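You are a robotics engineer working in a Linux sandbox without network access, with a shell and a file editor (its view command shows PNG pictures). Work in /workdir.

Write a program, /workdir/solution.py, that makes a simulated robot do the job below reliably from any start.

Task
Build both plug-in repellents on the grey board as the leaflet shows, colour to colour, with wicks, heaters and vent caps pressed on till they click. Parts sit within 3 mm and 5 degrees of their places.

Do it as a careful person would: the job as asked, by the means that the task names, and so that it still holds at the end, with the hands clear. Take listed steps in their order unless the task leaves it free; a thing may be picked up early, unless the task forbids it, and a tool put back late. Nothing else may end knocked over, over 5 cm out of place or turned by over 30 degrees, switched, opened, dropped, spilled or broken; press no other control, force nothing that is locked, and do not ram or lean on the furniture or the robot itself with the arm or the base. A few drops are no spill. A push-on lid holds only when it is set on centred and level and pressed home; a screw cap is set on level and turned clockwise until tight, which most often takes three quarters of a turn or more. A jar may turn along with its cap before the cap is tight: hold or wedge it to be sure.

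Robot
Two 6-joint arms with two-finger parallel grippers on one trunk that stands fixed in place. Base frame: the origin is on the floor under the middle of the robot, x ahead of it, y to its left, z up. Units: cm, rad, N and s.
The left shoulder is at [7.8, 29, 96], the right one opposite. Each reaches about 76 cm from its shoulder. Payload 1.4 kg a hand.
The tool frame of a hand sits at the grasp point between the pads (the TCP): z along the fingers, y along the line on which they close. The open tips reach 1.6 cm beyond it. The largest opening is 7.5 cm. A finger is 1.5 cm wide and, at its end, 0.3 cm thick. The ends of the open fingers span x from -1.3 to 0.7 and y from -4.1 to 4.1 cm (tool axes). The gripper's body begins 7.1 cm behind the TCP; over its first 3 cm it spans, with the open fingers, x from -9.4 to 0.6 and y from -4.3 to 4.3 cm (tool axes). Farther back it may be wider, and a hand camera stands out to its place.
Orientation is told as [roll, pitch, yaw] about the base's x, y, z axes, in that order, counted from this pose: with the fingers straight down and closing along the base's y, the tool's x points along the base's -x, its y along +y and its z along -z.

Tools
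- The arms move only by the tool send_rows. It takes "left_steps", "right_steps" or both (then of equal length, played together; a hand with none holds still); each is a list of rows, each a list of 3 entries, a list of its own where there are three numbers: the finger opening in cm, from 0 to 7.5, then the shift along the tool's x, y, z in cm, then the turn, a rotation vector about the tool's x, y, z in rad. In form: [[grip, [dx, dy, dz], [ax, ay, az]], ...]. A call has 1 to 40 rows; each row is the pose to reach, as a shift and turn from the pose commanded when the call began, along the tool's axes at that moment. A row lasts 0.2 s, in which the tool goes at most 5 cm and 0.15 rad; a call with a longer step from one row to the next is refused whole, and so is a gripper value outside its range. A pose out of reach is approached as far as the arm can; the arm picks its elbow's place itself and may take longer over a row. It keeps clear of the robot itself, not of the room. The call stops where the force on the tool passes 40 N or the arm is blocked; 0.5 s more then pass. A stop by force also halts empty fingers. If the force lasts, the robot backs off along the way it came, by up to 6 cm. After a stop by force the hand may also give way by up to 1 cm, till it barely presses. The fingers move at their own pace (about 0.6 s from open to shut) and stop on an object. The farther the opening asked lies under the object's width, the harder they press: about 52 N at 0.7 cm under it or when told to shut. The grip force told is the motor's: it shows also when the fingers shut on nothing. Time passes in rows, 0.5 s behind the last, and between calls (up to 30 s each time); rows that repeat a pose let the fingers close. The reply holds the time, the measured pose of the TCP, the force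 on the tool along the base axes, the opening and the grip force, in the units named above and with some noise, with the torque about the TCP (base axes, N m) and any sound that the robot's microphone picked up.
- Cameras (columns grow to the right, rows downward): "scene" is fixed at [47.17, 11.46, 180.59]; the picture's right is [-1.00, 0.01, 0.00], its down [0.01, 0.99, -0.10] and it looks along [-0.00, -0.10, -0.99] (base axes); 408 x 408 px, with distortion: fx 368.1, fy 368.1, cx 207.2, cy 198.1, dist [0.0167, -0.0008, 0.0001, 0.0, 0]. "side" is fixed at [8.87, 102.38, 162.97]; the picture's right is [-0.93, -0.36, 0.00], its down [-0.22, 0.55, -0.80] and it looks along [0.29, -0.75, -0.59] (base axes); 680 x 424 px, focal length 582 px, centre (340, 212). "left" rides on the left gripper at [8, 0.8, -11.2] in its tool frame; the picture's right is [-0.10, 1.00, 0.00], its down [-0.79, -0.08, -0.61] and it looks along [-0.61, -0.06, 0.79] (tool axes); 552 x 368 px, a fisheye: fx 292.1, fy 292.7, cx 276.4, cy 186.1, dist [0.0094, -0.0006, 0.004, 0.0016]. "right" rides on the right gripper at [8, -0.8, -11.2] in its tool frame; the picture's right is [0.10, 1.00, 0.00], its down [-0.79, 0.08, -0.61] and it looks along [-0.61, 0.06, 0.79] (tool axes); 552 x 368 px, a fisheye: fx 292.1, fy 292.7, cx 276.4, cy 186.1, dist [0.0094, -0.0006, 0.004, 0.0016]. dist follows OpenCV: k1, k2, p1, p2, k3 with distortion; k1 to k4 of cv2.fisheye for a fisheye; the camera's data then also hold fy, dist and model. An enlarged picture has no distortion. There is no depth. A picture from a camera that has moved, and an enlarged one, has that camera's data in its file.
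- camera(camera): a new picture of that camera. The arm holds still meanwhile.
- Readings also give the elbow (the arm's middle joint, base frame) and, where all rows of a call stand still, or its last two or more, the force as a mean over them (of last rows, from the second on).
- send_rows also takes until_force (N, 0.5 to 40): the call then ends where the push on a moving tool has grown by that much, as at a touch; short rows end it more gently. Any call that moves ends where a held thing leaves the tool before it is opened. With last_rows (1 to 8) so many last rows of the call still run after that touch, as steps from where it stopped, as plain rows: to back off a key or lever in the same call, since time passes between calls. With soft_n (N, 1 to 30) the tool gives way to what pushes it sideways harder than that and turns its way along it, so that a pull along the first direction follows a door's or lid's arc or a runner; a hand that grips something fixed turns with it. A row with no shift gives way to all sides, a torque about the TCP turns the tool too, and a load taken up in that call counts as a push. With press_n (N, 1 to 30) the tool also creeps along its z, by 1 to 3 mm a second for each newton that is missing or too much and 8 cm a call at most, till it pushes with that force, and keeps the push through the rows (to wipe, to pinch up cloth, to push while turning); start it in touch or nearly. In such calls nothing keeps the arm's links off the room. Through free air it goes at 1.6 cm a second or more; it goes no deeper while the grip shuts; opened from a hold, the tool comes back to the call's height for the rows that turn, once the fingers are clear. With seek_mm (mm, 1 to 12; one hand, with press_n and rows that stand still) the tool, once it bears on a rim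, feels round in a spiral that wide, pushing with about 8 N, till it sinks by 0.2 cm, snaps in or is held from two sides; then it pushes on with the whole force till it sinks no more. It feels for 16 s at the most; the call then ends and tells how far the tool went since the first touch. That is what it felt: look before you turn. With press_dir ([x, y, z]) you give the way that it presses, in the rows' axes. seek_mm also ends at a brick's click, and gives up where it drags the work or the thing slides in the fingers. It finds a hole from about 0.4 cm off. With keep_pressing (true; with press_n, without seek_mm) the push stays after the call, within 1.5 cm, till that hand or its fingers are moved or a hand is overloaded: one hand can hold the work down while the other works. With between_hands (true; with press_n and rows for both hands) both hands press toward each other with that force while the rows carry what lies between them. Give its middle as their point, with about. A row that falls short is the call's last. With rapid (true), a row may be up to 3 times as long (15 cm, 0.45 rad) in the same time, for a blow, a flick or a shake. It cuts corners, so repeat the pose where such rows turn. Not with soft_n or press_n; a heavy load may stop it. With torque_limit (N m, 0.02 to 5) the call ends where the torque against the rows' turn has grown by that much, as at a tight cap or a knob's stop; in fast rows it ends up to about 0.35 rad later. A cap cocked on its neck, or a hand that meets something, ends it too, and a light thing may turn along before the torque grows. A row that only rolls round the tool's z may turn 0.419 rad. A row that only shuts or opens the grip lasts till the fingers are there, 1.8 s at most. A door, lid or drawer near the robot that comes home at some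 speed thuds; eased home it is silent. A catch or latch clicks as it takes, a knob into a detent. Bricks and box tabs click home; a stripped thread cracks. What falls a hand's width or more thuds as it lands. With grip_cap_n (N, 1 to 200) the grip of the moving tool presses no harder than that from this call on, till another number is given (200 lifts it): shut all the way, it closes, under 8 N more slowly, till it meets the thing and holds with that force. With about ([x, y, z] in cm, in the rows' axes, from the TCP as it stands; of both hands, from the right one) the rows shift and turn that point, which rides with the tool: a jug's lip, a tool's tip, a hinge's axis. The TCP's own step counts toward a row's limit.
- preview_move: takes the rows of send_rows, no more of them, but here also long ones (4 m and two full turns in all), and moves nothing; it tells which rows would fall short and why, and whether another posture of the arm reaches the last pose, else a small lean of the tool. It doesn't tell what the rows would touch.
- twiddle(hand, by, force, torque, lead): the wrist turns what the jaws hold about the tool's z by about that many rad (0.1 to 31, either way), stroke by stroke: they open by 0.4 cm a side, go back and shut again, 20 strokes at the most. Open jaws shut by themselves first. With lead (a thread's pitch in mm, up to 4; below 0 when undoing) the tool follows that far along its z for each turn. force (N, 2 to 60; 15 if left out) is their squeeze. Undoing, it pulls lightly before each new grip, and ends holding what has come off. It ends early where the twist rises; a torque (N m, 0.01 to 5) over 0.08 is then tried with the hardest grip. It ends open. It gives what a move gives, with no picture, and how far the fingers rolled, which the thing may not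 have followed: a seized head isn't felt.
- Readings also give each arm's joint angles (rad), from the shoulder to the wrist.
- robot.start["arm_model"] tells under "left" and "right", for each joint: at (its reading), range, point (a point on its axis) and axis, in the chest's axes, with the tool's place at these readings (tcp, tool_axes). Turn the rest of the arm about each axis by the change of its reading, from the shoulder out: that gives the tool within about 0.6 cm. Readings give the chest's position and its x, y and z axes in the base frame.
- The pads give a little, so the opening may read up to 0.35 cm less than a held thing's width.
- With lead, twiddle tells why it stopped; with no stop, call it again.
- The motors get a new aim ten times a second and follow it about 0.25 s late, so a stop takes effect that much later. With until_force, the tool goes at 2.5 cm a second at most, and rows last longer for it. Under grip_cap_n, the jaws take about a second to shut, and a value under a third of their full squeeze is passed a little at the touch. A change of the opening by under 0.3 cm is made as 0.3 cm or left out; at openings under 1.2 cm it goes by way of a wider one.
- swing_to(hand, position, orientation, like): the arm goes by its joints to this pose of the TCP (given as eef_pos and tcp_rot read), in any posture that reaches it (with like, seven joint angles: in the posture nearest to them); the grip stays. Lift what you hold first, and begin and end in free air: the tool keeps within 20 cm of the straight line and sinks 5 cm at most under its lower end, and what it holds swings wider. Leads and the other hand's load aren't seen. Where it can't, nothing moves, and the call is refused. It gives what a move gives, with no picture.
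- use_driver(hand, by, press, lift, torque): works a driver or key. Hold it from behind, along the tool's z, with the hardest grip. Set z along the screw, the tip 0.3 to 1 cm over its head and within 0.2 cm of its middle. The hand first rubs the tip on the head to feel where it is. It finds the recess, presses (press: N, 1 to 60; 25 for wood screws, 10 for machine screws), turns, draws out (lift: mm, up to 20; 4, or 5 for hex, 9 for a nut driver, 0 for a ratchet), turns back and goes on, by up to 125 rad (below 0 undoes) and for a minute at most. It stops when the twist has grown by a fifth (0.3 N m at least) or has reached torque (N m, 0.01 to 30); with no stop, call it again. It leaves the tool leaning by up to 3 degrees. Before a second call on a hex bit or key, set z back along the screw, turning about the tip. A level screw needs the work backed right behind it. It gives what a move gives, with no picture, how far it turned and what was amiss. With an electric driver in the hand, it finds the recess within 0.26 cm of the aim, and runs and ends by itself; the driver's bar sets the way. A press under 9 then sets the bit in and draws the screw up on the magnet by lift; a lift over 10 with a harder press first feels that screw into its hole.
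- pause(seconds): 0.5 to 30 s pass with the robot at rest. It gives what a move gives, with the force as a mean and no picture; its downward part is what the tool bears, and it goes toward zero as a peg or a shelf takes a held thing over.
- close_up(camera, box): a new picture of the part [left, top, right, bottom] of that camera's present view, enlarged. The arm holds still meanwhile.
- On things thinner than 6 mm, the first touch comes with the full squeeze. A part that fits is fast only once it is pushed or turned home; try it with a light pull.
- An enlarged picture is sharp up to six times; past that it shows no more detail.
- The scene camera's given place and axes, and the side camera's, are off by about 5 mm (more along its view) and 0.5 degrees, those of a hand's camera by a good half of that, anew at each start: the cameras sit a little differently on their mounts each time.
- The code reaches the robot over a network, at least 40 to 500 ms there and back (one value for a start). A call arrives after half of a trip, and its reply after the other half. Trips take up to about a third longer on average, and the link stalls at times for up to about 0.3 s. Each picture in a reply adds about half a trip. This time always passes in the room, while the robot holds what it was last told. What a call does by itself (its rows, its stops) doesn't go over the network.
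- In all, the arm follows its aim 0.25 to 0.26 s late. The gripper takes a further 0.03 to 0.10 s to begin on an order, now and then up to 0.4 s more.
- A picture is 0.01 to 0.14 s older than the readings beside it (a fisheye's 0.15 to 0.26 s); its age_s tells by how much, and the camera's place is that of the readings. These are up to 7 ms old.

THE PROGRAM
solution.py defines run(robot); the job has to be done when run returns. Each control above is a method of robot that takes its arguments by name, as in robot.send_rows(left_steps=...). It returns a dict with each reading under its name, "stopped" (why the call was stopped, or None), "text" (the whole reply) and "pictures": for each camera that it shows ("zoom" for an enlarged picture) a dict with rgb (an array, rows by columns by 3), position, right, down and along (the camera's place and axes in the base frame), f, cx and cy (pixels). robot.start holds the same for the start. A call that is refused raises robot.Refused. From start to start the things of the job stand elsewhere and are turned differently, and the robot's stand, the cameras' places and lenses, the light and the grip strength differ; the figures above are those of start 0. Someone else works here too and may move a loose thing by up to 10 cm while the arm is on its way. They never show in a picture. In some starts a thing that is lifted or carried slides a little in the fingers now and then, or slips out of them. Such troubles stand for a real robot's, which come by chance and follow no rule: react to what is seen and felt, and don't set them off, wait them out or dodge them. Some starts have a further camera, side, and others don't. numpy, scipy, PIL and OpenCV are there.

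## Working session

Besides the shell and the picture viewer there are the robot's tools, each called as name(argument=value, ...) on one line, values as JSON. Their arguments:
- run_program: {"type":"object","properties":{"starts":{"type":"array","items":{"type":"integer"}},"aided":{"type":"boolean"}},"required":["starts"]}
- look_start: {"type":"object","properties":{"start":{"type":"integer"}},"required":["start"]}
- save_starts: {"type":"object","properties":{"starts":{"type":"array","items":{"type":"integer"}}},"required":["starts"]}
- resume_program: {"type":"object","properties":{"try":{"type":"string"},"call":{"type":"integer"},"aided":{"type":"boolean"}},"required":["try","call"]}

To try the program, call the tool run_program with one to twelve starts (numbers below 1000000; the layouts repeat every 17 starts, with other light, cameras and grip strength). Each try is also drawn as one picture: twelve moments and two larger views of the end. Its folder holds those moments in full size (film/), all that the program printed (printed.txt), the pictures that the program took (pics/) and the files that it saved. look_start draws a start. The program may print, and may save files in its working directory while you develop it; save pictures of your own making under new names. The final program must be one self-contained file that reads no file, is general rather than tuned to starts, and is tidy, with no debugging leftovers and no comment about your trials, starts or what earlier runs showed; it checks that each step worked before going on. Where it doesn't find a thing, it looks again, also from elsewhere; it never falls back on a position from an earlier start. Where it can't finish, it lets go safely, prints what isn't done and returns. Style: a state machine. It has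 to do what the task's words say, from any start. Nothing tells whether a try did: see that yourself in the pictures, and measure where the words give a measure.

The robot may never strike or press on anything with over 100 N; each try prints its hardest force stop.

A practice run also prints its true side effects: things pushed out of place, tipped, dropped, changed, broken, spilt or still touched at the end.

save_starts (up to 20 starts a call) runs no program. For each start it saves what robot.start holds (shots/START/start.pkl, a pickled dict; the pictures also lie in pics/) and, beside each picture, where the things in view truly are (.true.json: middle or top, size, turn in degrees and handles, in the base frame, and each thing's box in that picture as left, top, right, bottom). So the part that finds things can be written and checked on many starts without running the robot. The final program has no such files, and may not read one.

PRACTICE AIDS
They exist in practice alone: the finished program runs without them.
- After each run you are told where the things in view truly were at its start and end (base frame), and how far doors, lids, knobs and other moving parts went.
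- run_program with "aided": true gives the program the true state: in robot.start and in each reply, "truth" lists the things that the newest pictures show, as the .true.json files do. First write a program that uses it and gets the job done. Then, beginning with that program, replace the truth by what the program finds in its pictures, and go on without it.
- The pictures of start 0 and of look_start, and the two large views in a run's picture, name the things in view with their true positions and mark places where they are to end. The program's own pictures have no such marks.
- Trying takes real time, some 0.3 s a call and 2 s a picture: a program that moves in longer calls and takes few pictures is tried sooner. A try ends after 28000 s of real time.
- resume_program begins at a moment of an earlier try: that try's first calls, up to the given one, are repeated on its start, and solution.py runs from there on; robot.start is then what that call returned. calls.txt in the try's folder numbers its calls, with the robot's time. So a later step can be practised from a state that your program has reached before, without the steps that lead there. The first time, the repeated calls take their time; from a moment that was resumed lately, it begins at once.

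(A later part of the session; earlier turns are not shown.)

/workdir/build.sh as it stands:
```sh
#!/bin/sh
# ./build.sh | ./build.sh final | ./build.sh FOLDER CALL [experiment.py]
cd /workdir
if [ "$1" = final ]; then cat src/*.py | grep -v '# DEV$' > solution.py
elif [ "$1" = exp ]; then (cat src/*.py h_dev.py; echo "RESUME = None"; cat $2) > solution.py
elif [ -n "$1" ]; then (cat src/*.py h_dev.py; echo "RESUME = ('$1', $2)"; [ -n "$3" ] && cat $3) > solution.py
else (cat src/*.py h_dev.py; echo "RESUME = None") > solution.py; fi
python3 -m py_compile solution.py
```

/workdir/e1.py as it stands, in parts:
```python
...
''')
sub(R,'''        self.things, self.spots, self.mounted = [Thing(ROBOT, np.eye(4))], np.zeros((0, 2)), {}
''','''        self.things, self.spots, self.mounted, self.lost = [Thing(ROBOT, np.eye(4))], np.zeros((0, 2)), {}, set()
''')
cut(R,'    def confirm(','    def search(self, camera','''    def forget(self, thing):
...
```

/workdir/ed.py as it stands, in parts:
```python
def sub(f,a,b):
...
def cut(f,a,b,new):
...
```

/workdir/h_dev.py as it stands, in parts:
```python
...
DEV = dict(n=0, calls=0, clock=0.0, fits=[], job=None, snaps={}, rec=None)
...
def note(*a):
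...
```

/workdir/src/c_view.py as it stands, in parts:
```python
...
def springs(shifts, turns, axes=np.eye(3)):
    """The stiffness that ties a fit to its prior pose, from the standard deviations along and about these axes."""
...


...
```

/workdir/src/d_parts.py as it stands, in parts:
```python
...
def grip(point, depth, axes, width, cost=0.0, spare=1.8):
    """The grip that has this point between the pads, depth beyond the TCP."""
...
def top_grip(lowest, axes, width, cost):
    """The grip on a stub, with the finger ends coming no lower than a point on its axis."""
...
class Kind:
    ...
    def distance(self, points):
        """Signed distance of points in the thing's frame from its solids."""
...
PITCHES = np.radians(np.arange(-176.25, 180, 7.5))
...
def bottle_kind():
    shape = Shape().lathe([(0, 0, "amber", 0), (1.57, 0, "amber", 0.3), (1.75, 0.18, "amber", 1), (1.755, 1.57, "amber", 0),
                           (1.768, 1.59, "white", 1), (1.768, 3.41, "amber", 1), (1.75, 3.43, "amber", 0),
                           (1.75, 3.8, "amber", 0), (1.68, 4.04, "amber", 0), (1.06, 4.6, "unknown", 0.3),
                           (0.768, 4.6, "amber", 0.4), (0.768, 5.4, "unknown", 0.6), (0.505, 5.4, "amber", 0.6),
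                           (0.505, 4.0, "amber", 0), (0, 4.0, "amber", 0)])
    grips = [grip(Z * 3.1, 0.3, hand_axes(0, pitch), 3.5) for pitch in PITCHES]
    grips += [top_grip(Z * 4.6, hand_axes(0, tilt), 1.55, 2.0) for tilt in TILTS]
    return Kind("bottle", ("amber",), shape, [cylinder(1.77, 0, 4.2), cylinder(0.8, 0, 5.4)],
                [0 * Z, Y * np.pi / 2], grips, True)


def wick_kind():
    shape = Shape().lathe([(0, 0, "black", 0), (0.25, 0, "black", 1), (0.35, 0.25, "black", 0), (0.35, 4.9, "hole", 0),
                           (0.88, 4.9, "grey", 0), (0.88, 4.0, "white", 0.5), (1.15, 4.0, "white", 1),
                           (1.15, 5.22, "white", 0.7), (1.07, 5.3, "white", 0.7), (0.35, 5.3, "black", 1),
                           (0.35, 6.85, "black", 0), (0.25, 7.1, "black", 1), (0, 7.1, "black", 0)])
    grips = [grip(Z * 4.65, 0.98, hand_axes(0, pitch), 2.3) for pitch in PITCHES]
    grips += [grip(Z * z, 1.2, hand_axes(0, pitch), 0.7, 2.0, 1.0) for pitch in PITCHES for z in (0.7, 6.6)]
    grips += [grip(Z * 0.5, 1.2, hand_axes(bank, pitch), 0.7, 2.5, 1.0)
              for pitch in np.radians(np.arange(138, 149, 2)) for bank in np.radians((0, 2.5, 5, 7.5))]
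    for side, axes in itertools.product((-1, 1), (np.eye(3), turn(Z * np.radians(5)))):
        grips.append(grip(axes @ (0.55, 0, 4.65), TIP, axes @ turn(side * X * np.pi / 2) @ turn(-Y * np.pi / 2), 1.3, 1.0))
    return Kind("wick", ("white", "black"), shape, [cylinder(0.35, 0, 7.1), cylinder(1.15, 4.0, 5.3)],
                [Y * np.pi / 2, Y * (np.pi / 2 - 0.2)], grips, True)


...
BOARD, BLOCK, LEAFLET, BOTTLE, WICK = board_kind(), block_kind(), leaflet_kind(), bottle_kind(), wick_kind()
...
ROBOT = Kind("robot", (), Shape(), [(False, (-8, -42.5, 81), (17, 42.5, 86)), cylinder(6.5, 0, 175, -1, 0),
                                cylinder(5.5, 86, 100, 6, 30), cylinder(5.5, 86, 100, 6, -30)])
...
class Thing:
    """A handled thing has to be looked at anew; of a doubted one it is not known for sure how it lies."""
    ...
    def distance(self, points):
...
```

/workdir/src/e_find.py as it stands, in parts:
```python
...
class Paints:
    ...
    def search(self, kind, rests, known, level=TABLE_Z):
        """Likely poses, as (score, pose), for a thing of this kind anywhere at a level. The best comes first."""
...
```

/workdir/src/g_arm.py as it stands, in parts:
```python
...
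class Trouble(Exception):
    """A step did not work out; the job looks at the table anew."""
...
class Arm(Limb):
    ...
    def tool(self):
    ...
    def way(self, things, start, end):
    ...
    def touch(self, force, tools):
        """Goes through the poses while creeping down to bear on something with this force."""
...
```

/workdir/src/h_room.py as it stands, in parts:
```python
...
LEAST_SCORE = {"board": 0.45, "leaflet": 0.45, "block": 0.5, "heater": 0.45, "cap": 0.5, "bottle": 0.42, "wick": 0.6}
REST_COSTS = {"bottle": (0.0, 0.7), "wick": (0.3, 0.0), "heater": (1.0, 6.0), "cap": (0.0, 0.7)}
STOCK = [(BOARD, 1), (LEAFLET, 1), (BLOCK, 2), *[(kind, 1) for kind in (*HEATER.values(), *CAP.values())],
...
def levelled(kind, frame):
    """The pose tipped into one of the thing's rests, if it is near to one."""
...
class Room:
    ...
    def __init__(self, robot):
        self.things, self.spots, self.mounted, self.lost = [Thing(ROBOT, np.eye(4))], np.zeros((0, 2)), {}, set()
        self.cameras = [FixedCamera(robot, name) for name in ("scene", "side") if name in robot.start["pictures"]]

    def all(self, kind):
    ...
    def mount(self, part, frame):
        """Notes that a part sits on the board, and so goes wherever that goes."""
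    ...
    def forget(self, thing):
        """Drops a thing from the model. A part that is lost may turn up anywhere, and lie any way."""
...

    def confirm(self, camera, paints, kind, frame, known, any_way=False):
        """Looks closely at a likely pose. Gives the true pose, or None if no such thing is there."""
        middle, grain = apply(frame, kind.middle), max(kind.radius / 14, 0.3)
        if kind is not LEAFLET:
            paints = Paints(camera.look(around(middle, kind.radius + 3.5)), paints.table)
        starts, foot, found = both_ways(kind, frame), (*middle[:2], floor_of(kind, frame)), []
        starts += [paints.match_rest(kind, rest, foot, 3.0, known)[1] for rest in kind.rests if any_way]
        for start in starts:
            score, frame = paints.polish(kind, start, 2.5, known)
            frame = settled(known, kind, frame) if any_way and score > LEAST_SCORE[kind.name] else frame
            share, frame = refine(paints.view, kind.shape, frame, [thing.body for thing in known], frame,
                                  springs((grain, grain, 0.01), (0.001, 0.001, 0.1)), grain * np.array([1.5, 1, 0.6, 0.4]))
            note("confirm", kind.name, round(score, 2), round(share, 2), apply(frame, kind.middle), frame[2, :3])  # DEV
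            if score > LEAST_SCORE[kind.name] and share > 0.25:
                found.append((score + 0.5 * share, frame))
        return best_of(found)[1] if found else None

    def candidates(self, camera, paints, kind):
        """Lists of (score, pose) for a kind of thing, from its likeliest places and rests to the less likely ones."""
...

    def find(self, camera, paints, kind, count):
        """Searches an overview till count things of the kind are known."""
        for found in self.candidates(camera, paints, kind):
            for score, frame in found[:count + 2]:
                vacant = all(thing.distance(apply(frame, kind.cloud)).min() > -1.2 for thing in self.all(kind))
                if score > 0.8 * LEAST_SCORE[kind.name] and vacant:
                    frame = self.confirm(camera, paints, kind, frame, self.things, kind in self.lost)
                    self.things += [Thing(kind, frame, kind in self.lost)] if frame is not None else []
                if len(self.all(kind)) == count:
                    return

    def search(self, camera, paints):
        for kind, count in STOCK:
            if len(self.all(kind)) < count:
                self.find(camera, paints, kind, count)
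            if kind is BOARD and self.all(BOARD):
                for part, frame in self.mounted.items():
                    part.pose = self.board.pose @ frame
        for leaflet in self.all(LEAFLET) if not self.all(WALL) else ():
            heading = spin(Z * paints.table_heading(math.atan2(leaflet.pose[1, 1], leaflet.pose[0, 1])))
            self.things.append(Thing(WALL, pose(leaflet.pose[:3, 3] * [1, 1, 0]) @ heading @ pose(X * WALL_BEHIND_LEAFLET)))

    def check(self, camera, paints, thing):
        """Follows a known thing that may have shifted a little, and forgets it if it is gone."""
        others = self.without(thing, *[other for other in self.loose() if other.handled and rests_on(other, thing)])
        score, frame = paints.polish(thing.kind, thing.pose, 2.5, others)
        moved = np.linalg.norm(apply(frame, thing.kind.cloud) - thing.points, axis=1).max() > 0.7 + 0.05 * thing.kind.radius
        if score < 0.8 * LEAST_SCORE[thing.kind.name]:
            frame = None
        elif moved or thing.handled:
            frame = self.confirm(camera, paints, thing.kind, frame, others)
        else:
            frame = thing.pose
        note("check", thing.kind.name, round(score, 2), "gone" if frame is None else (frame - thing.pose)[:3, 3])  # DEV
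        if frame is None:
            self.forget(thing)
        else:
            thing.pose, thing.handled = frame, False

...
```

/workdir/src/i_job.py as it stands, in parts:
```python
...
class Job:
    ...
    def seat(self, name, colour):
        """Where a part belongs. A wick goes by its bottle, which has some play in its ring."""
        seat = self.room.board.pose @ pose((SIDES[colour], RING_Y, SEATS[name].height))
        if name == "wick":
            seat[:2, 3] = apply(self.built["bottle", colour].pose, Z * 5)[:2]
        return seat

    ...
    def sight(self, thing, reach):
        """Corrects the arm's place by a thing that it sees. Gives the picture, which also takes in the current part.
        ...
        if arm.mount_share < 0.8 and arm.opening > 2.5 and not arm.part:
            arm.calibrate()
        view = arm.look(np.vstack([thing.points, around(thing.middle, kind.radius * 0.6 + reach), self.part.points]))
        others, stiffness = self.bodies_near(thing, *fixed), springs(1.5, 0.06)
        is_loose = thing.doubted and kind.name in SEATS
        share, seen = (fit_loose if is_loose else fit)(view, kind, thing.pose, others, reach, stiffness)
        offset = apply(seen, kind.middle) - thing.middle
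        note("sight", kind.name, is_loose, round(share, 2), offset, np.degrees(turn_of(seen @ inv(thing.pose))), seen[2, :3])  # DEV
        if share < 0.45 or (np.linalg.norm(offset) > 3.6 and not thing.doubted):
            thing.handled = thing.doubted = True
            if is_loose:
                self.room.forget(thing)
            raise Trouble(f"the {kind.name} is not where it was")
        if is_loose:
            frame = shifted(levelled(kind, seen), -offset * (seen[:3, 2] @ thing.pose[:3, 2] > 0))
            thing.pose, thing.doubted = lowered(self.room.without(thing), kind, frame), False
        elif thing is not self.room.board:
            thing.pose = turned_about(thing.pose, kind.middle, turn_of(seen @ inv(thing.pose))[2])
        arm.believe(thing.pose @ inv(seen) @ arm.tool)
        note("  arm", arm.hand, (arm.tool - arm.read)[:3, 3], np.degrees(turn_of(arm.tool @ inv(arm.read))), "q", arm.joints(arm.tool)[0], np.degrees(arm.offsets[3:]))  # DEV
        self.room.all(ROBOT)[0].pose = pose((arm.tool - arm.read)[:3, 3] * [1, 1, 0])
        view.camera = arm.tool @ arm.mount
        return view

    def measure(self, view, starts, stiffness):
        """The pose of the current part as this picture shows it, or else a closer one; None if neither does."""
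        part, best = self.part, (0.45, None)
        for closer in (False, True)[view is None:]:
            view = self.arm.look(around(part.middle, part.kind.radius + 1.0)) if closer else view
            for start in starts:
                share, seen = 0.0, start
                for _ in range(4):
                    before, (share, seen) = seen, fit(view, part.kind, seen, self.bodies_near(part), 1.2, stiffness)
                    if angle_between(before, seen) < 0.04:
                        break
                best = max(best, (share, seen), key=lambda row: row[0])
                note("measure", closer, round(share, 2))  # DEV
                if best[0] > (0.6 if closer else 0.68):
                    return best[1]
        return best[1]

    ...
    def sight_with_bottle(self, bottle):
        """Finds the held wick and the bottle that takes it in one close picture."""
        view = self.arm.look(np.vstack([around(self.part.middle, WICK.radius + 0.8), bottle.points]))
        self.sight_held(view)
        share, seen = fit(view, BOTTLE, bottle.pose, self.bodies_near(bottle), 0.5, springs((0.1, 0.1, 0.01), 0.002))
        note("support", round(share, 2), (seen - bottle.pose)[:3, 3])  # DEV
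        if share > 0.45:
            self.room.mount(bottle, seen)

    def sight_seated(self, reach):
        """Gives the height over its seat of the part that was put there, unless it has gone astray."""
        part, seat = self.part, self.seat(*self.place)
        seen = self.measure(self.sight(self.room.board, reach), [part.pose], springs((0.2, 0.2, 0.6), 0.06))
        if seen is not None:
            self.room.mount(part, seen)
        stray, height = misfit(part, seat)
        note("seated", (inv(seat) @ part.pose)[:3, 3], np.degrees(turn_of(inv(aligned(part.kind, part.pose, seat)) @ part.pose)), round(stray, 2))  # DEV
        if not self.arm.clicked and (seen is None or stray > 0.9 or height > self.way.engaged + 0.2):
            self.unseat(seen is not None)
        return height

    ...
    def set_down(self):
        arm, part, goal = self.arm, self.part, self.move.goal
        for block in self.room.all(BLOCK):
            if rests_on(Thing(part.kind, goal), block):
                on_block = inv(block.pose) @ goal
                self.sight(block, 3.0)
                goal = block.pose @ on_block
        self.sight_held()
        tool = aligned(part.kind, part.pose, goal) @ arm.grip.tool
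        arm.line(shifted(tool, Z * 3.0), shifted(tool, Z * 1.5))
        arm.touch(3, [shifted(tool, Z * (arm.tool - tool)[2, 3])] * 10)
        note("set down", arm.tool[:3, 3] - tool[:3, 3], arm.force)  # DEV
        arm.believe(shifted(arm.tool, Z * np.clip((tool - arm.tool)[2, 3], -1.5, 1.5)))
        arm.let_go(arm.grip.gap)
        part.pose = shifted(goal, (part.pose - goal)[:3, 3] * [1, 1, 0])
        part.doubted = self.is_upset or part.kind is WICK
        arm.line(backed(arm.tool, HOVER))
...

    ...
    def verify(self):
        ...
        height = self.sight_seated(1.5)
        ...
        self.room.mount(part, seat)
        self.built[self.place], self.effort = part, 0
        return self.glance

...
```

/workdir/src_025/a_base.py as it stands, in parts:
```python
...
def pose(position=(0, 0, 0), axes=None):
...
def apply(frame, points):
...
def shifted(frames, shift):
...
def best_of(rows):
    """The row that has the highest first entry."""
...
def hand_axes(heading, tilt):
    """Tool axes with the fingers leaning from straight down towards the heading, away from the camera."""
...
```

```bash
cd /workdir && cat src/e_find.py; cat h_dev.py; cat x7.py; cat nt.sh; cat ed.py; cat sn.py
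```

```text
# ---------------------------------------------------------------- finding things by their colours

# Per paint, against the table's colour: log red/green, log blue/green, their spread, and the range of log brightness.
HUES = {"table": (0.0, 0.0, 0.045, -0.9, 0.5), "white": (0.15, 0.055, 0.055, -0.3, 1.0),
        "plate": (0.08, 0.12, 0.045, -1.3, -0.15), "grey": (0.08, 0.12, 0.06, -1.5, -0.05),
        "black": (0.05, 0.03, 0.15, -4.0, -0.75), "orange": (0.62, -0.47, 0.075, -1.8, 0.3),
        "blue": (-0.27, 0.41, 0.08, -1.8, 0.1), "amber": (0.3, -0.4, 0.06, -1.2, 0.3),
        "wood": (0.33, -0.25, 0.05, -1.1, 0.3), "ink": (0.15, 0.05, 0.4, -4.0, -0.45)}
WORK_AREA = np.array([[17.0, -48.0], [88.0, 64.0]])


def grid(xs, ys):
    return np.stack(np.meshgrid(xs, ys), -1)


def on_table(points):
    return np.concatenate([points, np.full_like(points[..., :1], TABLE_Z, float)], -1)


def is_spinless(kind, frame):
    return kind.turned and abs(frame[2, 2]) > 0.9


def floor_of(kind, frame):
    """The level that a thing stands on; a heater's pins may hang lower."""
    return max(apply(frame, np.maximum(kind.cloud, [-np.inf, -np.inf, 0]))[:, 2].min(), TABLE_Z)


def turned_about(frame, point, angle):
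    """The pose turned about the vertical through a point of its own."""
    return nudged(frame, np.r_[0, 0, 0, 0, 0, angle], apply(frame, point))


class Paints:
    """How well (0..1) each pixel of a view fits each paint. The green of the table sets the white balance."""

    def __init__(self, view, table=None):
        self.view, self.maps = view, {}
        logs = np.log(view.smooth(0.5) + 8.0)
        tone = np.stack([logs[..., 0] - logs[..., 1], logs[..., 2] - logs[..., 1], logs.mean(-1)], -1)
        if table is None:
            some = tone[::3, ::3].reshape(-1, 3)
            some, table = some[(some[:, 2] > 3.9) & (some[:, 0] < -0.11)], np.array([-0.21, -0.07, 4.7])
            for width in (0.09, 0.06, 0.04, 0.04):
                near = np.linalg.norm((some - table)[:, :2], axis=1) < width
                table = np.median(some[near], axis=0) if near.sum() > 50 else table
        self.table = table
        tone, neutral = np.float32(tone - table), np.float32(HUES["white"][:2])
        for name, (red, blue, spread, dark, light) in HUES.items():
            wanted, hue = np.float32([red, blue]) - neutral, tone[..., :2] - neutral
            if np.linalg.norm(wanted) > 0.25:
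                wanted = np.clip(hue @ wanted / (wanted @ wanted), 0.75, 1.6)[..., None] * wanted
            beyond = np.maximum(np.maximum(dark - tone[..., 2], tone[..., 2] - light), 0)
            misfit = ((hue - wanted) ** 2).sum(-1) / (1.5 * spread) ** 2 + (beyond / 0.2) ** 2
            self.maps[name] = 1 / (1 + misfit ** 2)

    def bare(self, spots, radius):
        """Whether the table shows, and nothing else, within radius of each spot."""
        offsets = grid(*[np.linspace(-radius, radius, 9)] * 2).reshape(-1, 2)
        pixels = self.view.project(on_table(spots[:, None] + offsets[np.linalg.norm(offsets, axis=1) <= radius]))
        return ((sample(self.maps["table"], pixels) > 0.3) & self.view.inside(pixels)).mean(1) > 0.96

    def table_heading(self, guess):
        """The heading, near the guess, that is square to the table's longest straight edge."""
        spots = grid(np.arange(0, 100, 0.5), np.arange(-60, 70, 0.5))
        pixels = self.view.project(on_table(spots))
        table = cv2.medianBlur(np.uint8(sample(self.maps["table"], pixels) > 0.4), 5)
        edge = spots[(table > cv2.erode(table, None)) & self.view.inside(pixels, 5)]
        return max(guess + np.radians(np.arange(-8, 8, 0.5)),
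                   key=lambda angle: (np.bincount(np.int32(edge @ [math.cos(angle), math.sin(angle)] + 200)) ** 3).sum())

    def patch(self, kind, frame, reach, known):
        """The paints on a grid of pixels about a pose. Known things count as table, and hide what they stand over."""
        view, middle = self.view, apply(frame, kind.middle)
        scale = view.f / max(apply(inv(view.camera), middle)[2], 5.0)
        cell = max(kind.radius / 16, 1 / scale)
        edge = int(reach / cell) + 1
        count = int(kind.radius / cell) + 4 + edge
        pixels = view.project(middle) + cell * scale * grid(*[np.arange(-count, count + 1)] * 2)
        near = [thing.body for thing in known if np.linalg.norm(view.project(thing.middle) - pixels[count, count])
                < 1.5 * scale * (count * cell + thing.kind.radius)]
        heights, paint = view.faces(near, pixels)
        hidden = (heights > floor_of(kind, frame) + 0.4) | ~view.inside(pixels, 0)
        spread = cell * scale / 4 * np.array([[1, 1], [1, -1], [-1, 1], [-1, -1]])
        maps = {PAINT[name]: np.float32(np.where(hidden, 0.1, sum(sample(image, pixels + d) for d in spread) / 4))
                for name, image in self.maps.items()}
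        for name in (*SIDES, "amber"):
            maps[PAINT[name]][paint == PAINT[name]] = 0.1
        maps[PAINT["table"]][np.isfinite(heights)] = 0.8
        return pixels, maps, edge

    def match(self, kind, frames, reach, known=()):
        """The best score (0..1) and pose for a thing within reach (cm) of any of these poses, which share a place."""
        view, best, kernel = self.view, (0.0, frames[0]), np.ones((3, 3), np.uint8)
        pixels, maps, edge = self.patch(kind, frames[0], reach, known)
        inner = pixels[edge:-edge, edge:-edge]
        for frame in frames:
            depth, paint, _ = view.cast([(kind.shape, frame)], inner.reshape(-1, 2))
            paint, body = paint.reshape(inner.shape[:2]), np.uint8(np.isfinite(depth)).reshape(inner.shape[:2])
            ring = cv2.dilate(body, kernel, iterations=3) - cv2.dilate(body, kernel)
            masks = {index: np.float32(ring if index == PAINT["table"] else paint == index)
                     for index in set(paint.ravel()) & set(maps)}
            weights = {index: mask.sum() ** 0.5 for index, mask in masks.items() if mask.any()}
            if len(weights) < 2:
                continue
            logs = sum(weight * np.log(0.03 + cv2.matchTemplate(maps[index], masks[index], cv2.TM_CCORR) / weight ** 2)
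                       for index, weight in weights.items())
            row, column = np.unravel_index(logs.argmax(), logs.shape)
            score = math.exp(logs[row, column] / sum(weights.values()))
            if score > best[0]:
                middle = apply(frame, kind.middle)
                moved = view.project(middle) + pixels[row, column] - pixels[edge, edge]
                best = score, shifted(frame, view.on_level(moved, middle[2]) - middle)
            if best[0] < 0.12:
                break
        return best

    def polish(self, kind, frame, reach, known=()):
        """The best match near a pose, which may also turn about the vertical."""
        for step in (0.1, 0.1, 0.035):
            turns = [0] if is_spinless(kind, frame) else [0, -step, step]
            score, frame = self.match(kind, [turned_about(frame, kind.middle, a) for a in turns], reach, known)
        return score, frame

    def match_rest(self, kind, rest, foot, reach, known):
        """The best match for a thing that has this rest, turned any way, near a place."""
        angles = [0] if is_spinless(kind, rest) else range(-165, -14, 15) if kind is LEAFLET else range(0, 360, 15)
        return self.match(kind, [pose(foot) @ spin(Z * math.radians(angle)) @ rest for angle in angles], reach, known)

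    def search(self, kind, rests, known, level=TABLE_Z):
        """Likely poses, as (score, pose), for a thing of this kind anywhere at a level. The best comes first."""
        view, cell, picked = self.view, max(5.0, 0.6 * kind.radius), []
        span = 2 * int(kind.radius * view.f / (view.camera[2, 3] - level) / 1.5) + 1
        seeds = self.maps[kind.paints[0]] > 0.6
        for name in kind.paints + ("table",) * (level == TABLE_Z):
            seeds &= cv2.dilate(cv2.blur(self.maps[name], (2, 2)), np.ones((span, span), np.uint8)) > 0.55
        pixels = np.argwhere(seeds)[:, ::-1].astype(float)
        pixels = pixels[::len(pixels) // 6000 + 1]
        pixels = pixels[view.faces([thing.body for thing in known], pixels)[0] < level + 0.4]
        spots = view.on_level(pixels, level + apply(rests[0], kind.middle)[2])[:, :2]
        spots = spots[((spots > WORK_AREA[0]) & (spots < WORK_AREA[1])).all(1)]
        found = [self.match_rest(kind, rest, (*spot, level), 0.75 * cell, known)
                 for spot in cell * np.unique(np.round(spots / cell), axis=0) for rest in rests]
        for score, frame in sorted(found, key=lambda row: -row[0])[:10]:
            if all(np.linalg.norm(apply(frame, kind.middle) - apply(other, kind.middle)) > 0.6 * kind.radius
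                   for _, other in picked):
                picked.append(self.polish(kind, frame, 0.15 * kind.radius + 0.5, known))
        return [(score, frame) for score, frame in sorted(picked, key=lambda row: -row[0])
                if all(thing.distance(apply(frame, kind.cloud)).min() > -1.2 for thing in known)]


import pickle, time, os, io
np.set_printoptions(precision=2, suppress=True, linewidth=200)
T0 = time.time()
DEV = dict(n=0, calls=0, clock=0.0, fits=[], job=None, snaps={}, rec=None)
KINDS = [BOARD, BLOCK, LEAFLET, BOTTLE, WICK, ROBOT, *HEATER.values(), *CAP.values(), WALL]
class Pk(pickle.Pickler):
    def persistent_id(s, o):
        if isinstance(o, Rec): return 'robot'
        if DEV['rec'] and o is DEV['rec'].Refused: return 'refused'
        if isinstance(o, type) and globals().get(o.__name__) is o and o.__module__.startswith(('<', '__main')): return ('cls', o.__name__)
        if isinstance(o, Kind) and any(o is k for k in KINDS): return KINDS.index(o)
        if isinstance(o, dict) and 'rgb' in o and DEV['rec']:
            for k, v in DEV['rec'].start['pictures'].items():
                if v is o: return ('pic', k)
class Upk(pickle.Unpickler):
    def persistent_load(s, i): return DEV['rec'] if i == 'robot' else DEV['rec'].Refused if i == 'refused' else (globals()[i[1]] if i[0] == 'cls' else dict(DEV['lens'][i[1]])) if isinstance(i, tuple) else KINDS[i]
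    def find_class(s, m, n): return globals()[n] if n in globals() and m not in ('numpy', 'builtins', 'collections') and not m.startswith('numpy') else super().find_class(m, n)
def note(*a):
    line = f"[{DEV['calls']} {DEV['clock']:.0f}s {time.time() - T0:.0f}] " + " ".join(str(x) for x in a)
    open('notes.txt', 'a').write(line + "\n")
    if a[0] == 'state' and DEV['job'] is not None:
        b = io.BytesIO()
        try: Pk(b).dump(DEV['job']); DEV['snaps'][DEV['calls']] = (a[1], b.getvalue())
        except Exception as e: print('snap failed', e)
def keep(view, bodies, others, tag):
    im = np.ascontiguousarray(view.rgb.clip(0, 255).astype(np.uint8))
    DEV['n'] += 1; job = DEV['job']
    DEV['fits'].append(dict(n=DEV['n'], tag=tag, jpg=cv2.imencode('.png', im)[1], camera=view.camera.copy(), f=view.f, centre=view.centre, frame=bodies[0][1],
        things=[(t.kind.name, t.kind.paints, t.pose.copy()) for t in job.room.things[1:]], tool=job.arm.tool, gap=job.arm.opening, part=job.room.things.index(job.part)-1 if job.part in job.room.things else None))
    for s, T in bodies:
        e = Edges(view, s, T, others)
        if not len(e): continue
        o, f = find_edges(view, e, 3)
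        for p, oo, ff in zip(e.pixels, o, f):
            cv2.circle(im, tuple((p * 16).astype(int)), 16, (0, 255, 0) if (abs(oo) < 1.5 and ff > 0.3) else (255, 0, 0), -1, cv2.LINE_AA, 4)
    cv2.imwrite(f"fit{DEV['calls']:03d}_{DEV['n']:03d}_{tag}.jpg", im[..., ::-1])
class Rec:
    def __init__(s, r): s.r = r; s.start = r.start; s.Refused = r.Refused
    def __getattr__(s, n):
        def f(**k):
            o = getattr(s.r, n)(**k)
            DEV['calls'] += 1
            DEV['clock'] = o.get('clock', DEV['clock'])
            if n not in ('camera', 'close_up', 'preview_move'):
                for h in HANDS:
                    if h + '_steps' in k or n == 'pause':
                        rows = k.get(h + '_steps', [[0, [0] * 3, [0] * 3]])
                        extra = {a: b for a, b in o.items() if not a.startswith(('left_', 'right_', 'chest', 'left joints', 'right joints')) and a not in ('text', 'clock', 'pictures') and b is not None}
                        open('log.txt', 'a').write(f"[{DEV['calls']} {DEV['clock']:.1f}] {h[0]} n{len(rows)} g{rows[-1][0]:.1f} {np.array(rows[-1][1])} {np.array(rows[-1][2])} { {a: np.round(b, 2).tolist() for a, b in k.items() if 'steps' not in a} } -> "
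                            f"{np.array(o[h + '_eef_pos'])} q{np.array(o[h + '_joint angles'])} F{np.array(o.get(h + '_mean force', o[h + '_wrist_force']))} gap {o[h + '_finger_gap']} {o[h + '_grip_force']} {extra}\n")
            if o.get('heard'): note('  HEARD', o['heard'])
            return o
        return f
def restore(robot, folder, call):
    rec = DEV['rec'] = Rec(robot)
    data = pickle.load(open(f'/workdir/runs/{folder}/snaps.pkl', 'rb')); DEV['lens'] = data['lens']
    state, blob = data['snaps'][call]; DEV['calls'] = call
    DEV['job'] = Upk(io.BytesIO(blob)).load()
    return DEV['job'], state
def run(robot):
    try:
        if RESUME:
            job, state = restore(robot, *RESUME)
            if 'experiment' in globals(): experiment(job, state)
            else: job.run(getattr(job, state))
        else:
            DEV['rec'] = Rec(robot); DEV['lens'] = robot.start['pictures']
            job = DEV['job'] = Job(DEV['rec'])
            if 'experiment' in globals(): experiment(job, None)
            else: job.run(job.survey)
    finally:
        pickle.dump(DEV['fits'], open('fits.pkl', 'wb')); pickle.dump(dict(snaps=DEV['snaps'], lens=DEV.get('lens')), open('snaps.pkl', 'wb'))
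def experiment(job, state):
    rng = np.random.default_rng(int(abs(job.arms[0].lens['rgb'].sum())) % 100000)
    todo = {k: int(rng.integers(2)) for k in ('bottle', 'wick', 'heater', 'cap')}
    plain = Arm.follow
    def follow(self, corners):
        name = self.part and self.part.kind.name
        if name in todo and job.move.seated:
            todo[name] -= 1
            if todo[name] < 0:
                del todo[name]
                reads = way_through(self.hand, corners)
                k = min(int(len(reads) * rng.uniform(0.35, 1.0)), len(reads) - 1, 34)
                reads = np.r_[reads, [reads[-1]] * 4][:k + 4]
                rows = [[0.0 if i < k else min(self.opening + 1.5, 7.5), s[:3, 3].tolist(), turn_of(s).tolist()] for i, s in enumerate(inv(self.read) @ reads)]
                self.reply = self.robot.send_rows(**{self.hand + "_steps": rows})
                self.read = tool_pose(self.reply, self.hand); self.take_along()
                note('DROPPED', name, k, len(reads), self.part.middle)
                self.set_gap(0.0)
                raise Trouble('not dropped?')
        plain(self, corners)
    Arm.follow = follow
    job.run(job.survey)
#!/bin/sh
# condensed notes of a run
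grep -v -E "  arm |confirm|check |measure False 0\.[789]|state (carry|fetch|choose|glance|insert|verify|press)|mount 0\.[6-9]" runs/$1/notes.txt | sed -E 's/ +/ /g; s/\[ /[/g; s/ \]/]/g' | cut -c1-${2:-130}
def sub(f,a,b):
    s=open(f).read(); assert s.count(a)==1,(f,a,s.count(a)); open(f,'w').write(s.replace(a,b))
def cut(f,a,b,new):
    s=open(f).read(); i=s.index(a); j=s.index(b,i) if b else len(s); open(f,'w').write(s[:i]+new+s[j:])
J='src/i_job.py'; A='src/g_arm.py'; P='src/f_plan.py'; R='src/h_room.py'; D='src/d_parts.py'; E='src/e_find.py'; C='src/c_view.py'; B='src/a_base.py'
from dv import *
import io
exec(open('/workdir/h_dev.py').read().replace("def note(","def note_(").replace("def keep(","def keep_("))
np.set_printoptions(precision=2,suppress=True,linewidth=170)
class Fake:
    class Refused(Exception): pass
    start={'pictures':{}}
def snap(folder,call,state=None):
    data=pickle.load(open(f'/workdir/runs/{folder}/snaps.pkl','rb'))
    call=max(k for k in data['snaps'] if k<=call)
    job,st=restore(Fake(),folder,call); return job,st
```

```bash
cd /workdir && cp -r src src_026 && cat > e40.py <<'EOF'
from ed import *
# 1. seated check
sub(J, '''    def measure(self, view, starts, stiffness):
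        """The pose of the current part as this picture shows it, or else a closer one; None if neither does."""
        part, best = self.part, (0.45, None)''', '''    def measure(self, view, starts, stiffness, least=0.45):
        """The pose of the current part as this picture shows it, or else a closer one; None if neither does."""
        part, best = self.part, (least, None)''')
sub(J, '''        seen = self.measure(self.sight(self.room.board, reach), [part.pose], springs((0.2, 0.2, 0.6), 0.06))
''', '''        view = self.sight(self.room.board, reach)
        seen = self.measure(view, [part.pose], springs((0.2, 0.2, 0.6), 0.06), 0.5 if part.kind is WICK else 0.6)
''')
sub(J, '''(seen is None or stray > 0.9 or height > self.way.engaged + 0.2):''', '''(seen is None or stray > 0.9 or not -0.6 < height < self.way.engaged + 0.2):''')
sub(J, '''        if name == "wick":
            seat''', '''        if name == "wick" and ("bottle", colour) in self.built:
            seat''')
sub(J, '''        if share > 0.45:
            self.room.mount(bottle, seen)
''', '''        if share > 0.45:
            self.room.mount(bottle, seen)
        elif share < 0.3:
            self.room.forget(self.built.pop(("bottle", self.place[1])))
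            raise Trouble("the bottle is not in its ring")
''')
# 2. set down
sub(R, '''"wick": (0.3, 0.0)''', '''"wick": (0.0,)''')
sub(J, '''        arm.touch(3, [shifted(tool, Z * (arm.tool - tool)[2, 3])] * 10)
        note("set down", arm.tool[:3, 3] - tool[:3, 3], arm.force)  # DEV
''', '''        for force in (3, 6):
            arm.touch(force, [shifted(tool, Z * (arm.tool - tool)[2, 3])] * 10)
            note("set down", arm.tool[:3, 3] - tool[:3, 3], arm.force)  # DEV
            if (arm.tool - tool)[2, 3] < 0.3:
                break
''')
# 3. doubted parts
sub(J, '''        if share < 0.45 or (np.linalg.norm(offset) > 3.6 and not thing.doubted):
            thing.handled = thing.doubted = True
            if is_loose:
                self.room.forget(thing)
''', '''        if share < (0.55 if is_loose else 0.45) or (np.linalg.norm(offset) > 3.6 and not thing.doubted):
            thing.handled = thing.doubted = True
            if is_loose:
                self.room.refute(thing)
''')
sub(J, '''            frame = shifted(levelled(kind, seen), -offset * (seen[:3, 2] @ thing.pose[:3, 2] > 0))
''', '''            arms_share = min(1.5 / np.linalg.norm(offset), 1) * (seen[:3, 2] @ thing.pose[:3, 2] > 0)
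            frame = shifted(levelled(kind, seen), -arms_share * offset)
''')
# 4.
sub(J, '''        self.built[self.place], self.effort = part, 0
''', '''        self.built[self.place], self.effort, self.is_upset = part, 0, False
''')
# 5. finder
sub(R, '''        self.things, self.spots, self.mounted, self.lost = [Thing(ROBOT, np.eye(4))], np.zeros((0, 2)), {}, set()
''', '''        self.things, self.spots, self.mounted = [Thing(ROBOT, np.eye(4))], np.zeros((0, 2)), {}
        self.lost, self.refuted = set(), []
''')
sub(R, '''    def confirm(self, camera, paints, kind, frame, known, any_way=False):
        """Looks closely at a likely pose. Gives the true pose, or None if no such thing is there."""
''', '''    def refute(self, thing):
        """Forgets a thing that a hand's camera didn't find, and trusts what looks like it at that place the less."""
        self.forget(thing)
        self.refuted.append(thing)

    def confirm(self, camera, paints, kind, frame, known, any_way=False):
        """Looks closely at a likely pose. Gives how sure it is and the true pose, or None if no such thing is there."""
''')
sub(R, '''        return best_of(found)[1] if found else None
''', '''        return best_of(found) if found else (0.0, None)
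''')
cut(R, '''    def find(self, camera''', '''    def search(self, camera''', '''    def is_vacant(self, kind, frame):
        return all(thing.distance(apply(frame, kind.cloud)).min() > -1.2 and np.linalg.norm(thing.middle - apply(frame, kind.middle)) > 1.5
                   for thing in self.all(kind))

    def finds(self, camera, paints, kind, count):
        """Poses of things of a kind, as they are found. For a lost part the unsure ones come last, the best first."""
        is_lost, unsure = kind in self.lost, []
        for found in self.candidates(camera, paints, kind):
            for score, frame in found[:count + 2]:
                if score > 0.8 * LEAST_SCORE[kind.name] and self.is_vacant(kind, frame):
                    worth, frame = self.confirm(camera, paints, kind, frame, self.things, is_lost)
                    if frame is not None:
                        worth -= 0.3 * sum(thing.distance(apply(frame, kind.middle)[None])[0] < 1.5
                                           for thing in self.refuted if thing.kind is kind)
                        if is_lost and worth < LEAST_SCORE[kind.name] + 0.48:
                            unsure.append((worth, frame))
                        else:
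                            yield frame
        for worth, frame in sorted(unsure, key=lambda row: -row[0]):
            if worth > LEAST_SCORE[kind.name] and self.is_vacant(kind, frame):
                yield frame

''')
sub(R, '''            if len(self.all(kind)) < count:
                self.find(camera, paints, kind, count)
''', '''            for frame in itertools.islice(self.finds(camera, paints, kind, count), count - len(self.all(kind))):
                self.things.append(Thing(kind, frame, kind in self.lost))
''')
sub(R, '''            frame = self.confirm(camera, paints, thing.kind, frame, others)
''', '''            frame = self.confirm(camera, paints, thing.kind, frame, others)[1]
''')
# 6. grips
sub(D, '''    grips += [top_grip(Z * 4.6,''', '''    grips += [grip(Z * z, 0.3, hand_axes(0, pitch), 3.5, 2.0) for pitch in PITCHES[::2] for z in (1.0, 2.0)]
    grips += [top_grip(Z * 4.6,''')
sub(D, '''for pitch in PITCHES for z in (0.7, 6.6)]
''', '''for pitch in PITCHES for z in (0.7, 6.6)]
    grips += [grip(Z * z, 1.2, hand_axes(0, pitch), 0.7, 3.0, 1.0) for pitch in PITCHES[::2] for z in (1.8, 2.9)]
''')
EOF
python3 e40.py && ./build.sh && grep -n "confirm(\|\.find(" *.py | grep -v solution | head; cat p1.py | head -50
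```

```text
e1.py:128:cut(R,'    def confirm(','    def search(self, camera','''    def forget(self, thing):
e1.py:135:    def confirm(self, camera, paints, kind, frame, known, any_way=False):
e1.py:172:                    frame = self.confirm(camera, paints, kind, frame, self.things, kind in self.lost)
e40.py:57:sub(R, '''    def confirm(self, camera, paints, kind, frame, known, any_way=False):
e40.py:64:    def confirm(self, camera, paints, kind, frame, known, any_way=False):
e40.py:80:                    worth, frame = self.confirm(camera, paints, kind, frame, self.things, is_lost)
e40.py:94:                self.find(camera, paints, kind, count)
e40.py:98:sub(R, '''            frame = self.confirm(camera, paints, thing.kind, frame, others)
e40.py:99:''', '''            frame = self.confirm(camera, paints, thing.kind, frame, others)[1]
from lay import *
ARMS=[Limb(h) for h in HANDS]
def polar(hand, tool):
    x, y, _ = tool[:3, 3] - BASE[hand]
    bank, pitch, heading = Rotation.from_matrix(tool[:3, :3] @ np.diag([-1.0, 1.0, -1.0])).as_euler("xyz")
    bearing = math.atan2(y, x)
    return np.array([bearing, math.hypot(x, y), tool[2, 3], math.remainder(heading - bearing, 2 * np.pi), -pitch, bank])
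def desc(arm,T):
    p=polar(arm.hand,T); q,m=arm.joints(T); return f"r{p[1]:.0f} h{np.degrees(p[3]):.0f} t{np.degrees(p[4]):.0f} b{np.degrees(p[5]):.0f} m{m:.2f}"
if __name__=='__main__':
  only=os.environ.get('ONLY')
  for s in [int(a) for a in sys.argv[1:]]:
    room=layout(s); board=room.all(BOARD)[0]; print('layout',s)
    for name,kinds in STEPS.items():
        done=[]
        for n in range(2):
            seats={c:board.pose@pose((SIDES[c],RING_Y,SEATS[name].height)) for c in SIDES if c not in done}
            opts=[(plan_move(room.things,ARMS,p,seats[c],room.rests(p)),p,c) for c in seats for p in room.all(kinds[c]) if p not in done]
            opts=[(m.cost if m else 1e3,m,p,c) for m,p,c in opts]
            _,m,part,colour=min(opts,key=lambda o:1.01*o[0]+min([k for k,_,p,c in opts if p is not o[2] and c!=o[3]],default=0))
            done+=[part,colour]; seat=seats[colour]
            line=f'  {name} {colour[0]}:'; cost=m.cost if m else 99
            for k in range(4):
                t0=time.time(); m=plan_move(room.things,ARMS,part,seat,room.rests(part))
                if m is None or m.awkwardness>8 and k==0:
                    line+=f' NONE r{min(np.linalg.norm((part.middle-b)[:2]) for b in BASE.values()):.0f}'; cost=99
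                    d=plan_drag(room.things,ARMS,part,room.overhang)
                    if d is None and m is None: break
                    if d is None or m and d.cost>m.awkwardness: continue
                    line+=f' drag c{d.cost:.1f} {d.moved[0].kind.name} {desc(d.arm,d.tool)} q{d.arm.joints(d.tool)[0].round(2)} {d.shift.round(1)} {time.time()-t0:.0f}s'
                    for t in d.moved: t.pose=shifted(t.pose,d.shift)
                    continue
                a,b=m.start@m.grip.tool,m.goal@m.grip.tool
                w=plan_way([t for t in room.things if t is not part],m.arm,m.arm.joints(shifted(a,Z*HOVER))[0],m.arm.joints(shifted(b,Z*(SEATS[name].clear if m.seated else HOVER)))[0],(m.grip.width,)*2,apply(inv(m.grip.tool),part.kind.cloud))
                line+=f' [{m.arm.hand[0]} c{m.cost:.1f} w{m.grip.width} {desc(m.arm,a)} > {desc(m.arm,b)} way {"NONE" if w is None else len(way_through(m.arm.hand,w))}]'
                if w is None: cost=99
                part.pose=m.goal
                if m.seated: break
            part.pose=seat
            if name!='bottle':
                h,T=plan_press(room.things,ARMS,part,m and m.arm); line+=' press '+(f'{h.hand[0]} {desc(h,T)}' if h else 'NONE')
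                if not h: cost=99
            if not only or cost>float(only): print(line,flush=True)
```

```bash
cd /workdir && grep -h "confirm" runs/026_*/notes.txt | awk '{print $5,$6,$7}' | sort | awk '{k=$1; w=$2+0.5*$3; a[k]=a[k] sprintf(" %.2f",w)} END{for(k in a) print k, a[k]}' | cut -c1-900
```

```text
wick  0.52 0.55 0.56 0.54 0.57 0.59 0.58 0.58 0.59 0.71 0.72 0.72 0.73 0.73 0.73 0.73 0.74 0.77 0.60 0.60 0.61 0.61 0.61 0.61 0.62 0.62 0.62 0.71 0.72 0.72 0.72 0.75 0.78 0.60 0.60 0.60 0.61 0.61 0.61 0.62 0.62 0.63 0.63 0.64 0.64 0.64 0.64 0.64 0.62 0.63 0.63 0.65 0.65 0.66 0.68 0.69 0.67 0.65 0.66 0.67 0.73 0.70 0.71 0.71 0.69 0.70 0.70 0.70 0.71 0.71 0.71 0.71 0.71 0.72 0.72 0.73 0.74 0.78 0.78 0.78 0.74 0.74 0.74 0.74 0.74 0.74 0.75 0.75 0.75 0.75 0.76 0.77 0.77 0.78 0.78 0.78 0.78 0.78 0.78 0.79 0.79 0.76 0.76 0.76 0.76 0.76 0.79 0.78 0.78 0.78 0.78 0.78 0.78 0.78 0.78 0.78 0.79 0.79 0.79 0.79 0.79 0.79 0.79 0.79 0.79 0.79 0.79 0.80 0.80 0.80 0.80 0.80 0.81 0.81 0.81 0.81 0.84 0.78 0.78 0.80 0.98 0.82 0.90 1.05 1.12 1.12 0.99 1.08 1.12 0.94 1.03 0.88 0.88 0.89 0.89 0.89 1.09 1.15 1.16 0.88 0.89 0.89 0.90 0.95 0.96 0.96 0.97 0.97 1.10 1.17 0.90 0.90 0.90 0.90 0.91 1.08 1.14 1.16 1.17
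heater  0.44 0.46 0.44 0.55 0.51 0.54 0.54 0.53 0.53 0.57 0.57 0.58 0.58 0.65 0.62 0.70 0.67 0.67 0.67 0.67 0.73 0.76 0.72 0.73 0.80 0.80 0.80 0.81 0.88 1.00 0.90 1.01 1.25 1.28 1.28 1.29 1.30 1.15 1.25 1.17 1.22 1.22 1.34 1.35 1.36
cap  1.14 1.15 1.24 1.30 1.38 1.38 1.42 1.44
board  1.24 1.29 1.29 1.34
block  1.17 1.18 1.19 1.15 1.19 1.18 1.19 1.20 1.20 1.35
leaflet  1.17 1.17 1.21 1.21
bottle  0.46 0.58 0.61 0.69 0.85 1.11 1.11 0.94 0.94 1.12 1.11 1.04 1.22 1.01 1.25 1.23 1.09 1.21 1.24 1.10 1.24 1.35
```

```bash
cd /workdir && cat > e41.py <<'EOF'
from ed import *
sub(R, "worth -= 0.3 * sum(", "worth -= 0.15 * sum(")
sub(R, "worth < LEAST_SCORE[kind.name] + 0.48:", "worth < 1.05:")
sub(R, "if worth > LEAST_SCORE[kind.name] and self.is_vacant", "if worth > LEAST_SCORE[kind.name] + 0.28 and self.is_vacant")
EOF
python3 e41.py && ./build.sh && (time (ONLY=9 python3 p1.py 0 1 2 3 4 5 6 7 8 > o1.txt & ONLY=9 python3 p1.py 9 10 11 12 13 14 15 16 > o2.txt; wait)) 2>&1 | grep real; cat o1.txt o2.txt | cut -c1-260
```

```text
real	5m48.458s
layout 0
layout 1
layout 2
layout 3
layout 4
layout 5
layout 6
layout 7
layout 8
  wick b: [l c10.5 w2.3 r61 h35 t41 b-0 m0.24 > r61 h7 t41 b-0 m0.54 way 17] [r c3.7 w2.3 r24 h-67 t-34 b-0 m0.73 > r58 h-16 t56 b0 m1.10 way 24] press l r43 h3 t12 b0 m0.78
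  cap o: NONE r71 drag c4.1 cap r70 h-68 t39 b43 m0.21 q[0.19 1.34 0.81 0.04 0.17 0.82] [-7.9 -1.5  0. ] 5s [l c1.7 w4.2 r62 h-5 t41 b-0 m0.39 > r52 h10 t41 b0 m1.22 way 12] press l r53 h-2 t21 b0 m0.29
layout 9
layout 10
  wick b: [l c9.2 w2.3 r58 h2 t26 b-0 m0.22 > r53 h0 t26 b-0 m0.72 way 20] [r c3.9 w2.3 r30 h-86 t-34 b-0 m0.85 > r63 h-14 t56 b0 m0.80 way 24] press l r54 h3 t21 b-0 m0.27
  cap o: NONE r70 drag c5.8 cap r69 h39 t40 b-45 m0.07 q[ 0.13  1.46  0.58  0.15  0.36 -0.45] [-10.4   3.6   0. ] 4s [l c1.6 w4.2 r60 h-33 t34 b-0 m0.21 > r43 h-2 t34 b-0 m1.07 way 10] press l r44 h4 t12 b0 m0.64
layout 11
  wick b: NONE r34 drag c2.3 block r37 h12 t7 b0 m0.96 q[-0.83  0.63  1.81  0.57 -0.03 -0.2 ] [ 0.5 -3.5  0. ] 12s [r c8.0 w0.7 r42 h-16 t4 b0 m0.77 > r48 h-87 t4 b0 m0.48 way 13] [l c1.4 w2.3 r37 h-4 t41 b0 m0.56 > r44 h100 t-49 b0 m0.55 way 24] press l r45 h
  wick o: NONE r72 drag c20.1 block r57 h-45 t37 b0 m0.38 q[0.01 1.1  1.01 0.58 0.49 0.76] [-2.7 -2.2  0. ] 0s [l c32.8 w0.7 r69 h-62 t49 b27 m0.08 > r51 h8 t51 b12 m0.99 way 21] [r c5.6 w0.7 r36 h-53 t-33 b12 m0.49 > r61 h-23 t56 b0 m0.84 way 24] press l r52 
layout 12
layout 13
  cap o: NONE r75 drag c6.3 cap r73 h-87 t35 b56 m0.07 q[ 0.06  1.52  0.56 -0.02  0.3   1.03] [-13.4   4.2   0. ] 5s [l c1.4 w4.2 r61 h1 t34 b0 m0.22 > r54 h4 t34 b-0 m0.79 way 10] press l r54 h-9 t24 b0 m0.29
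layout 14
layout 15
layout 16
```

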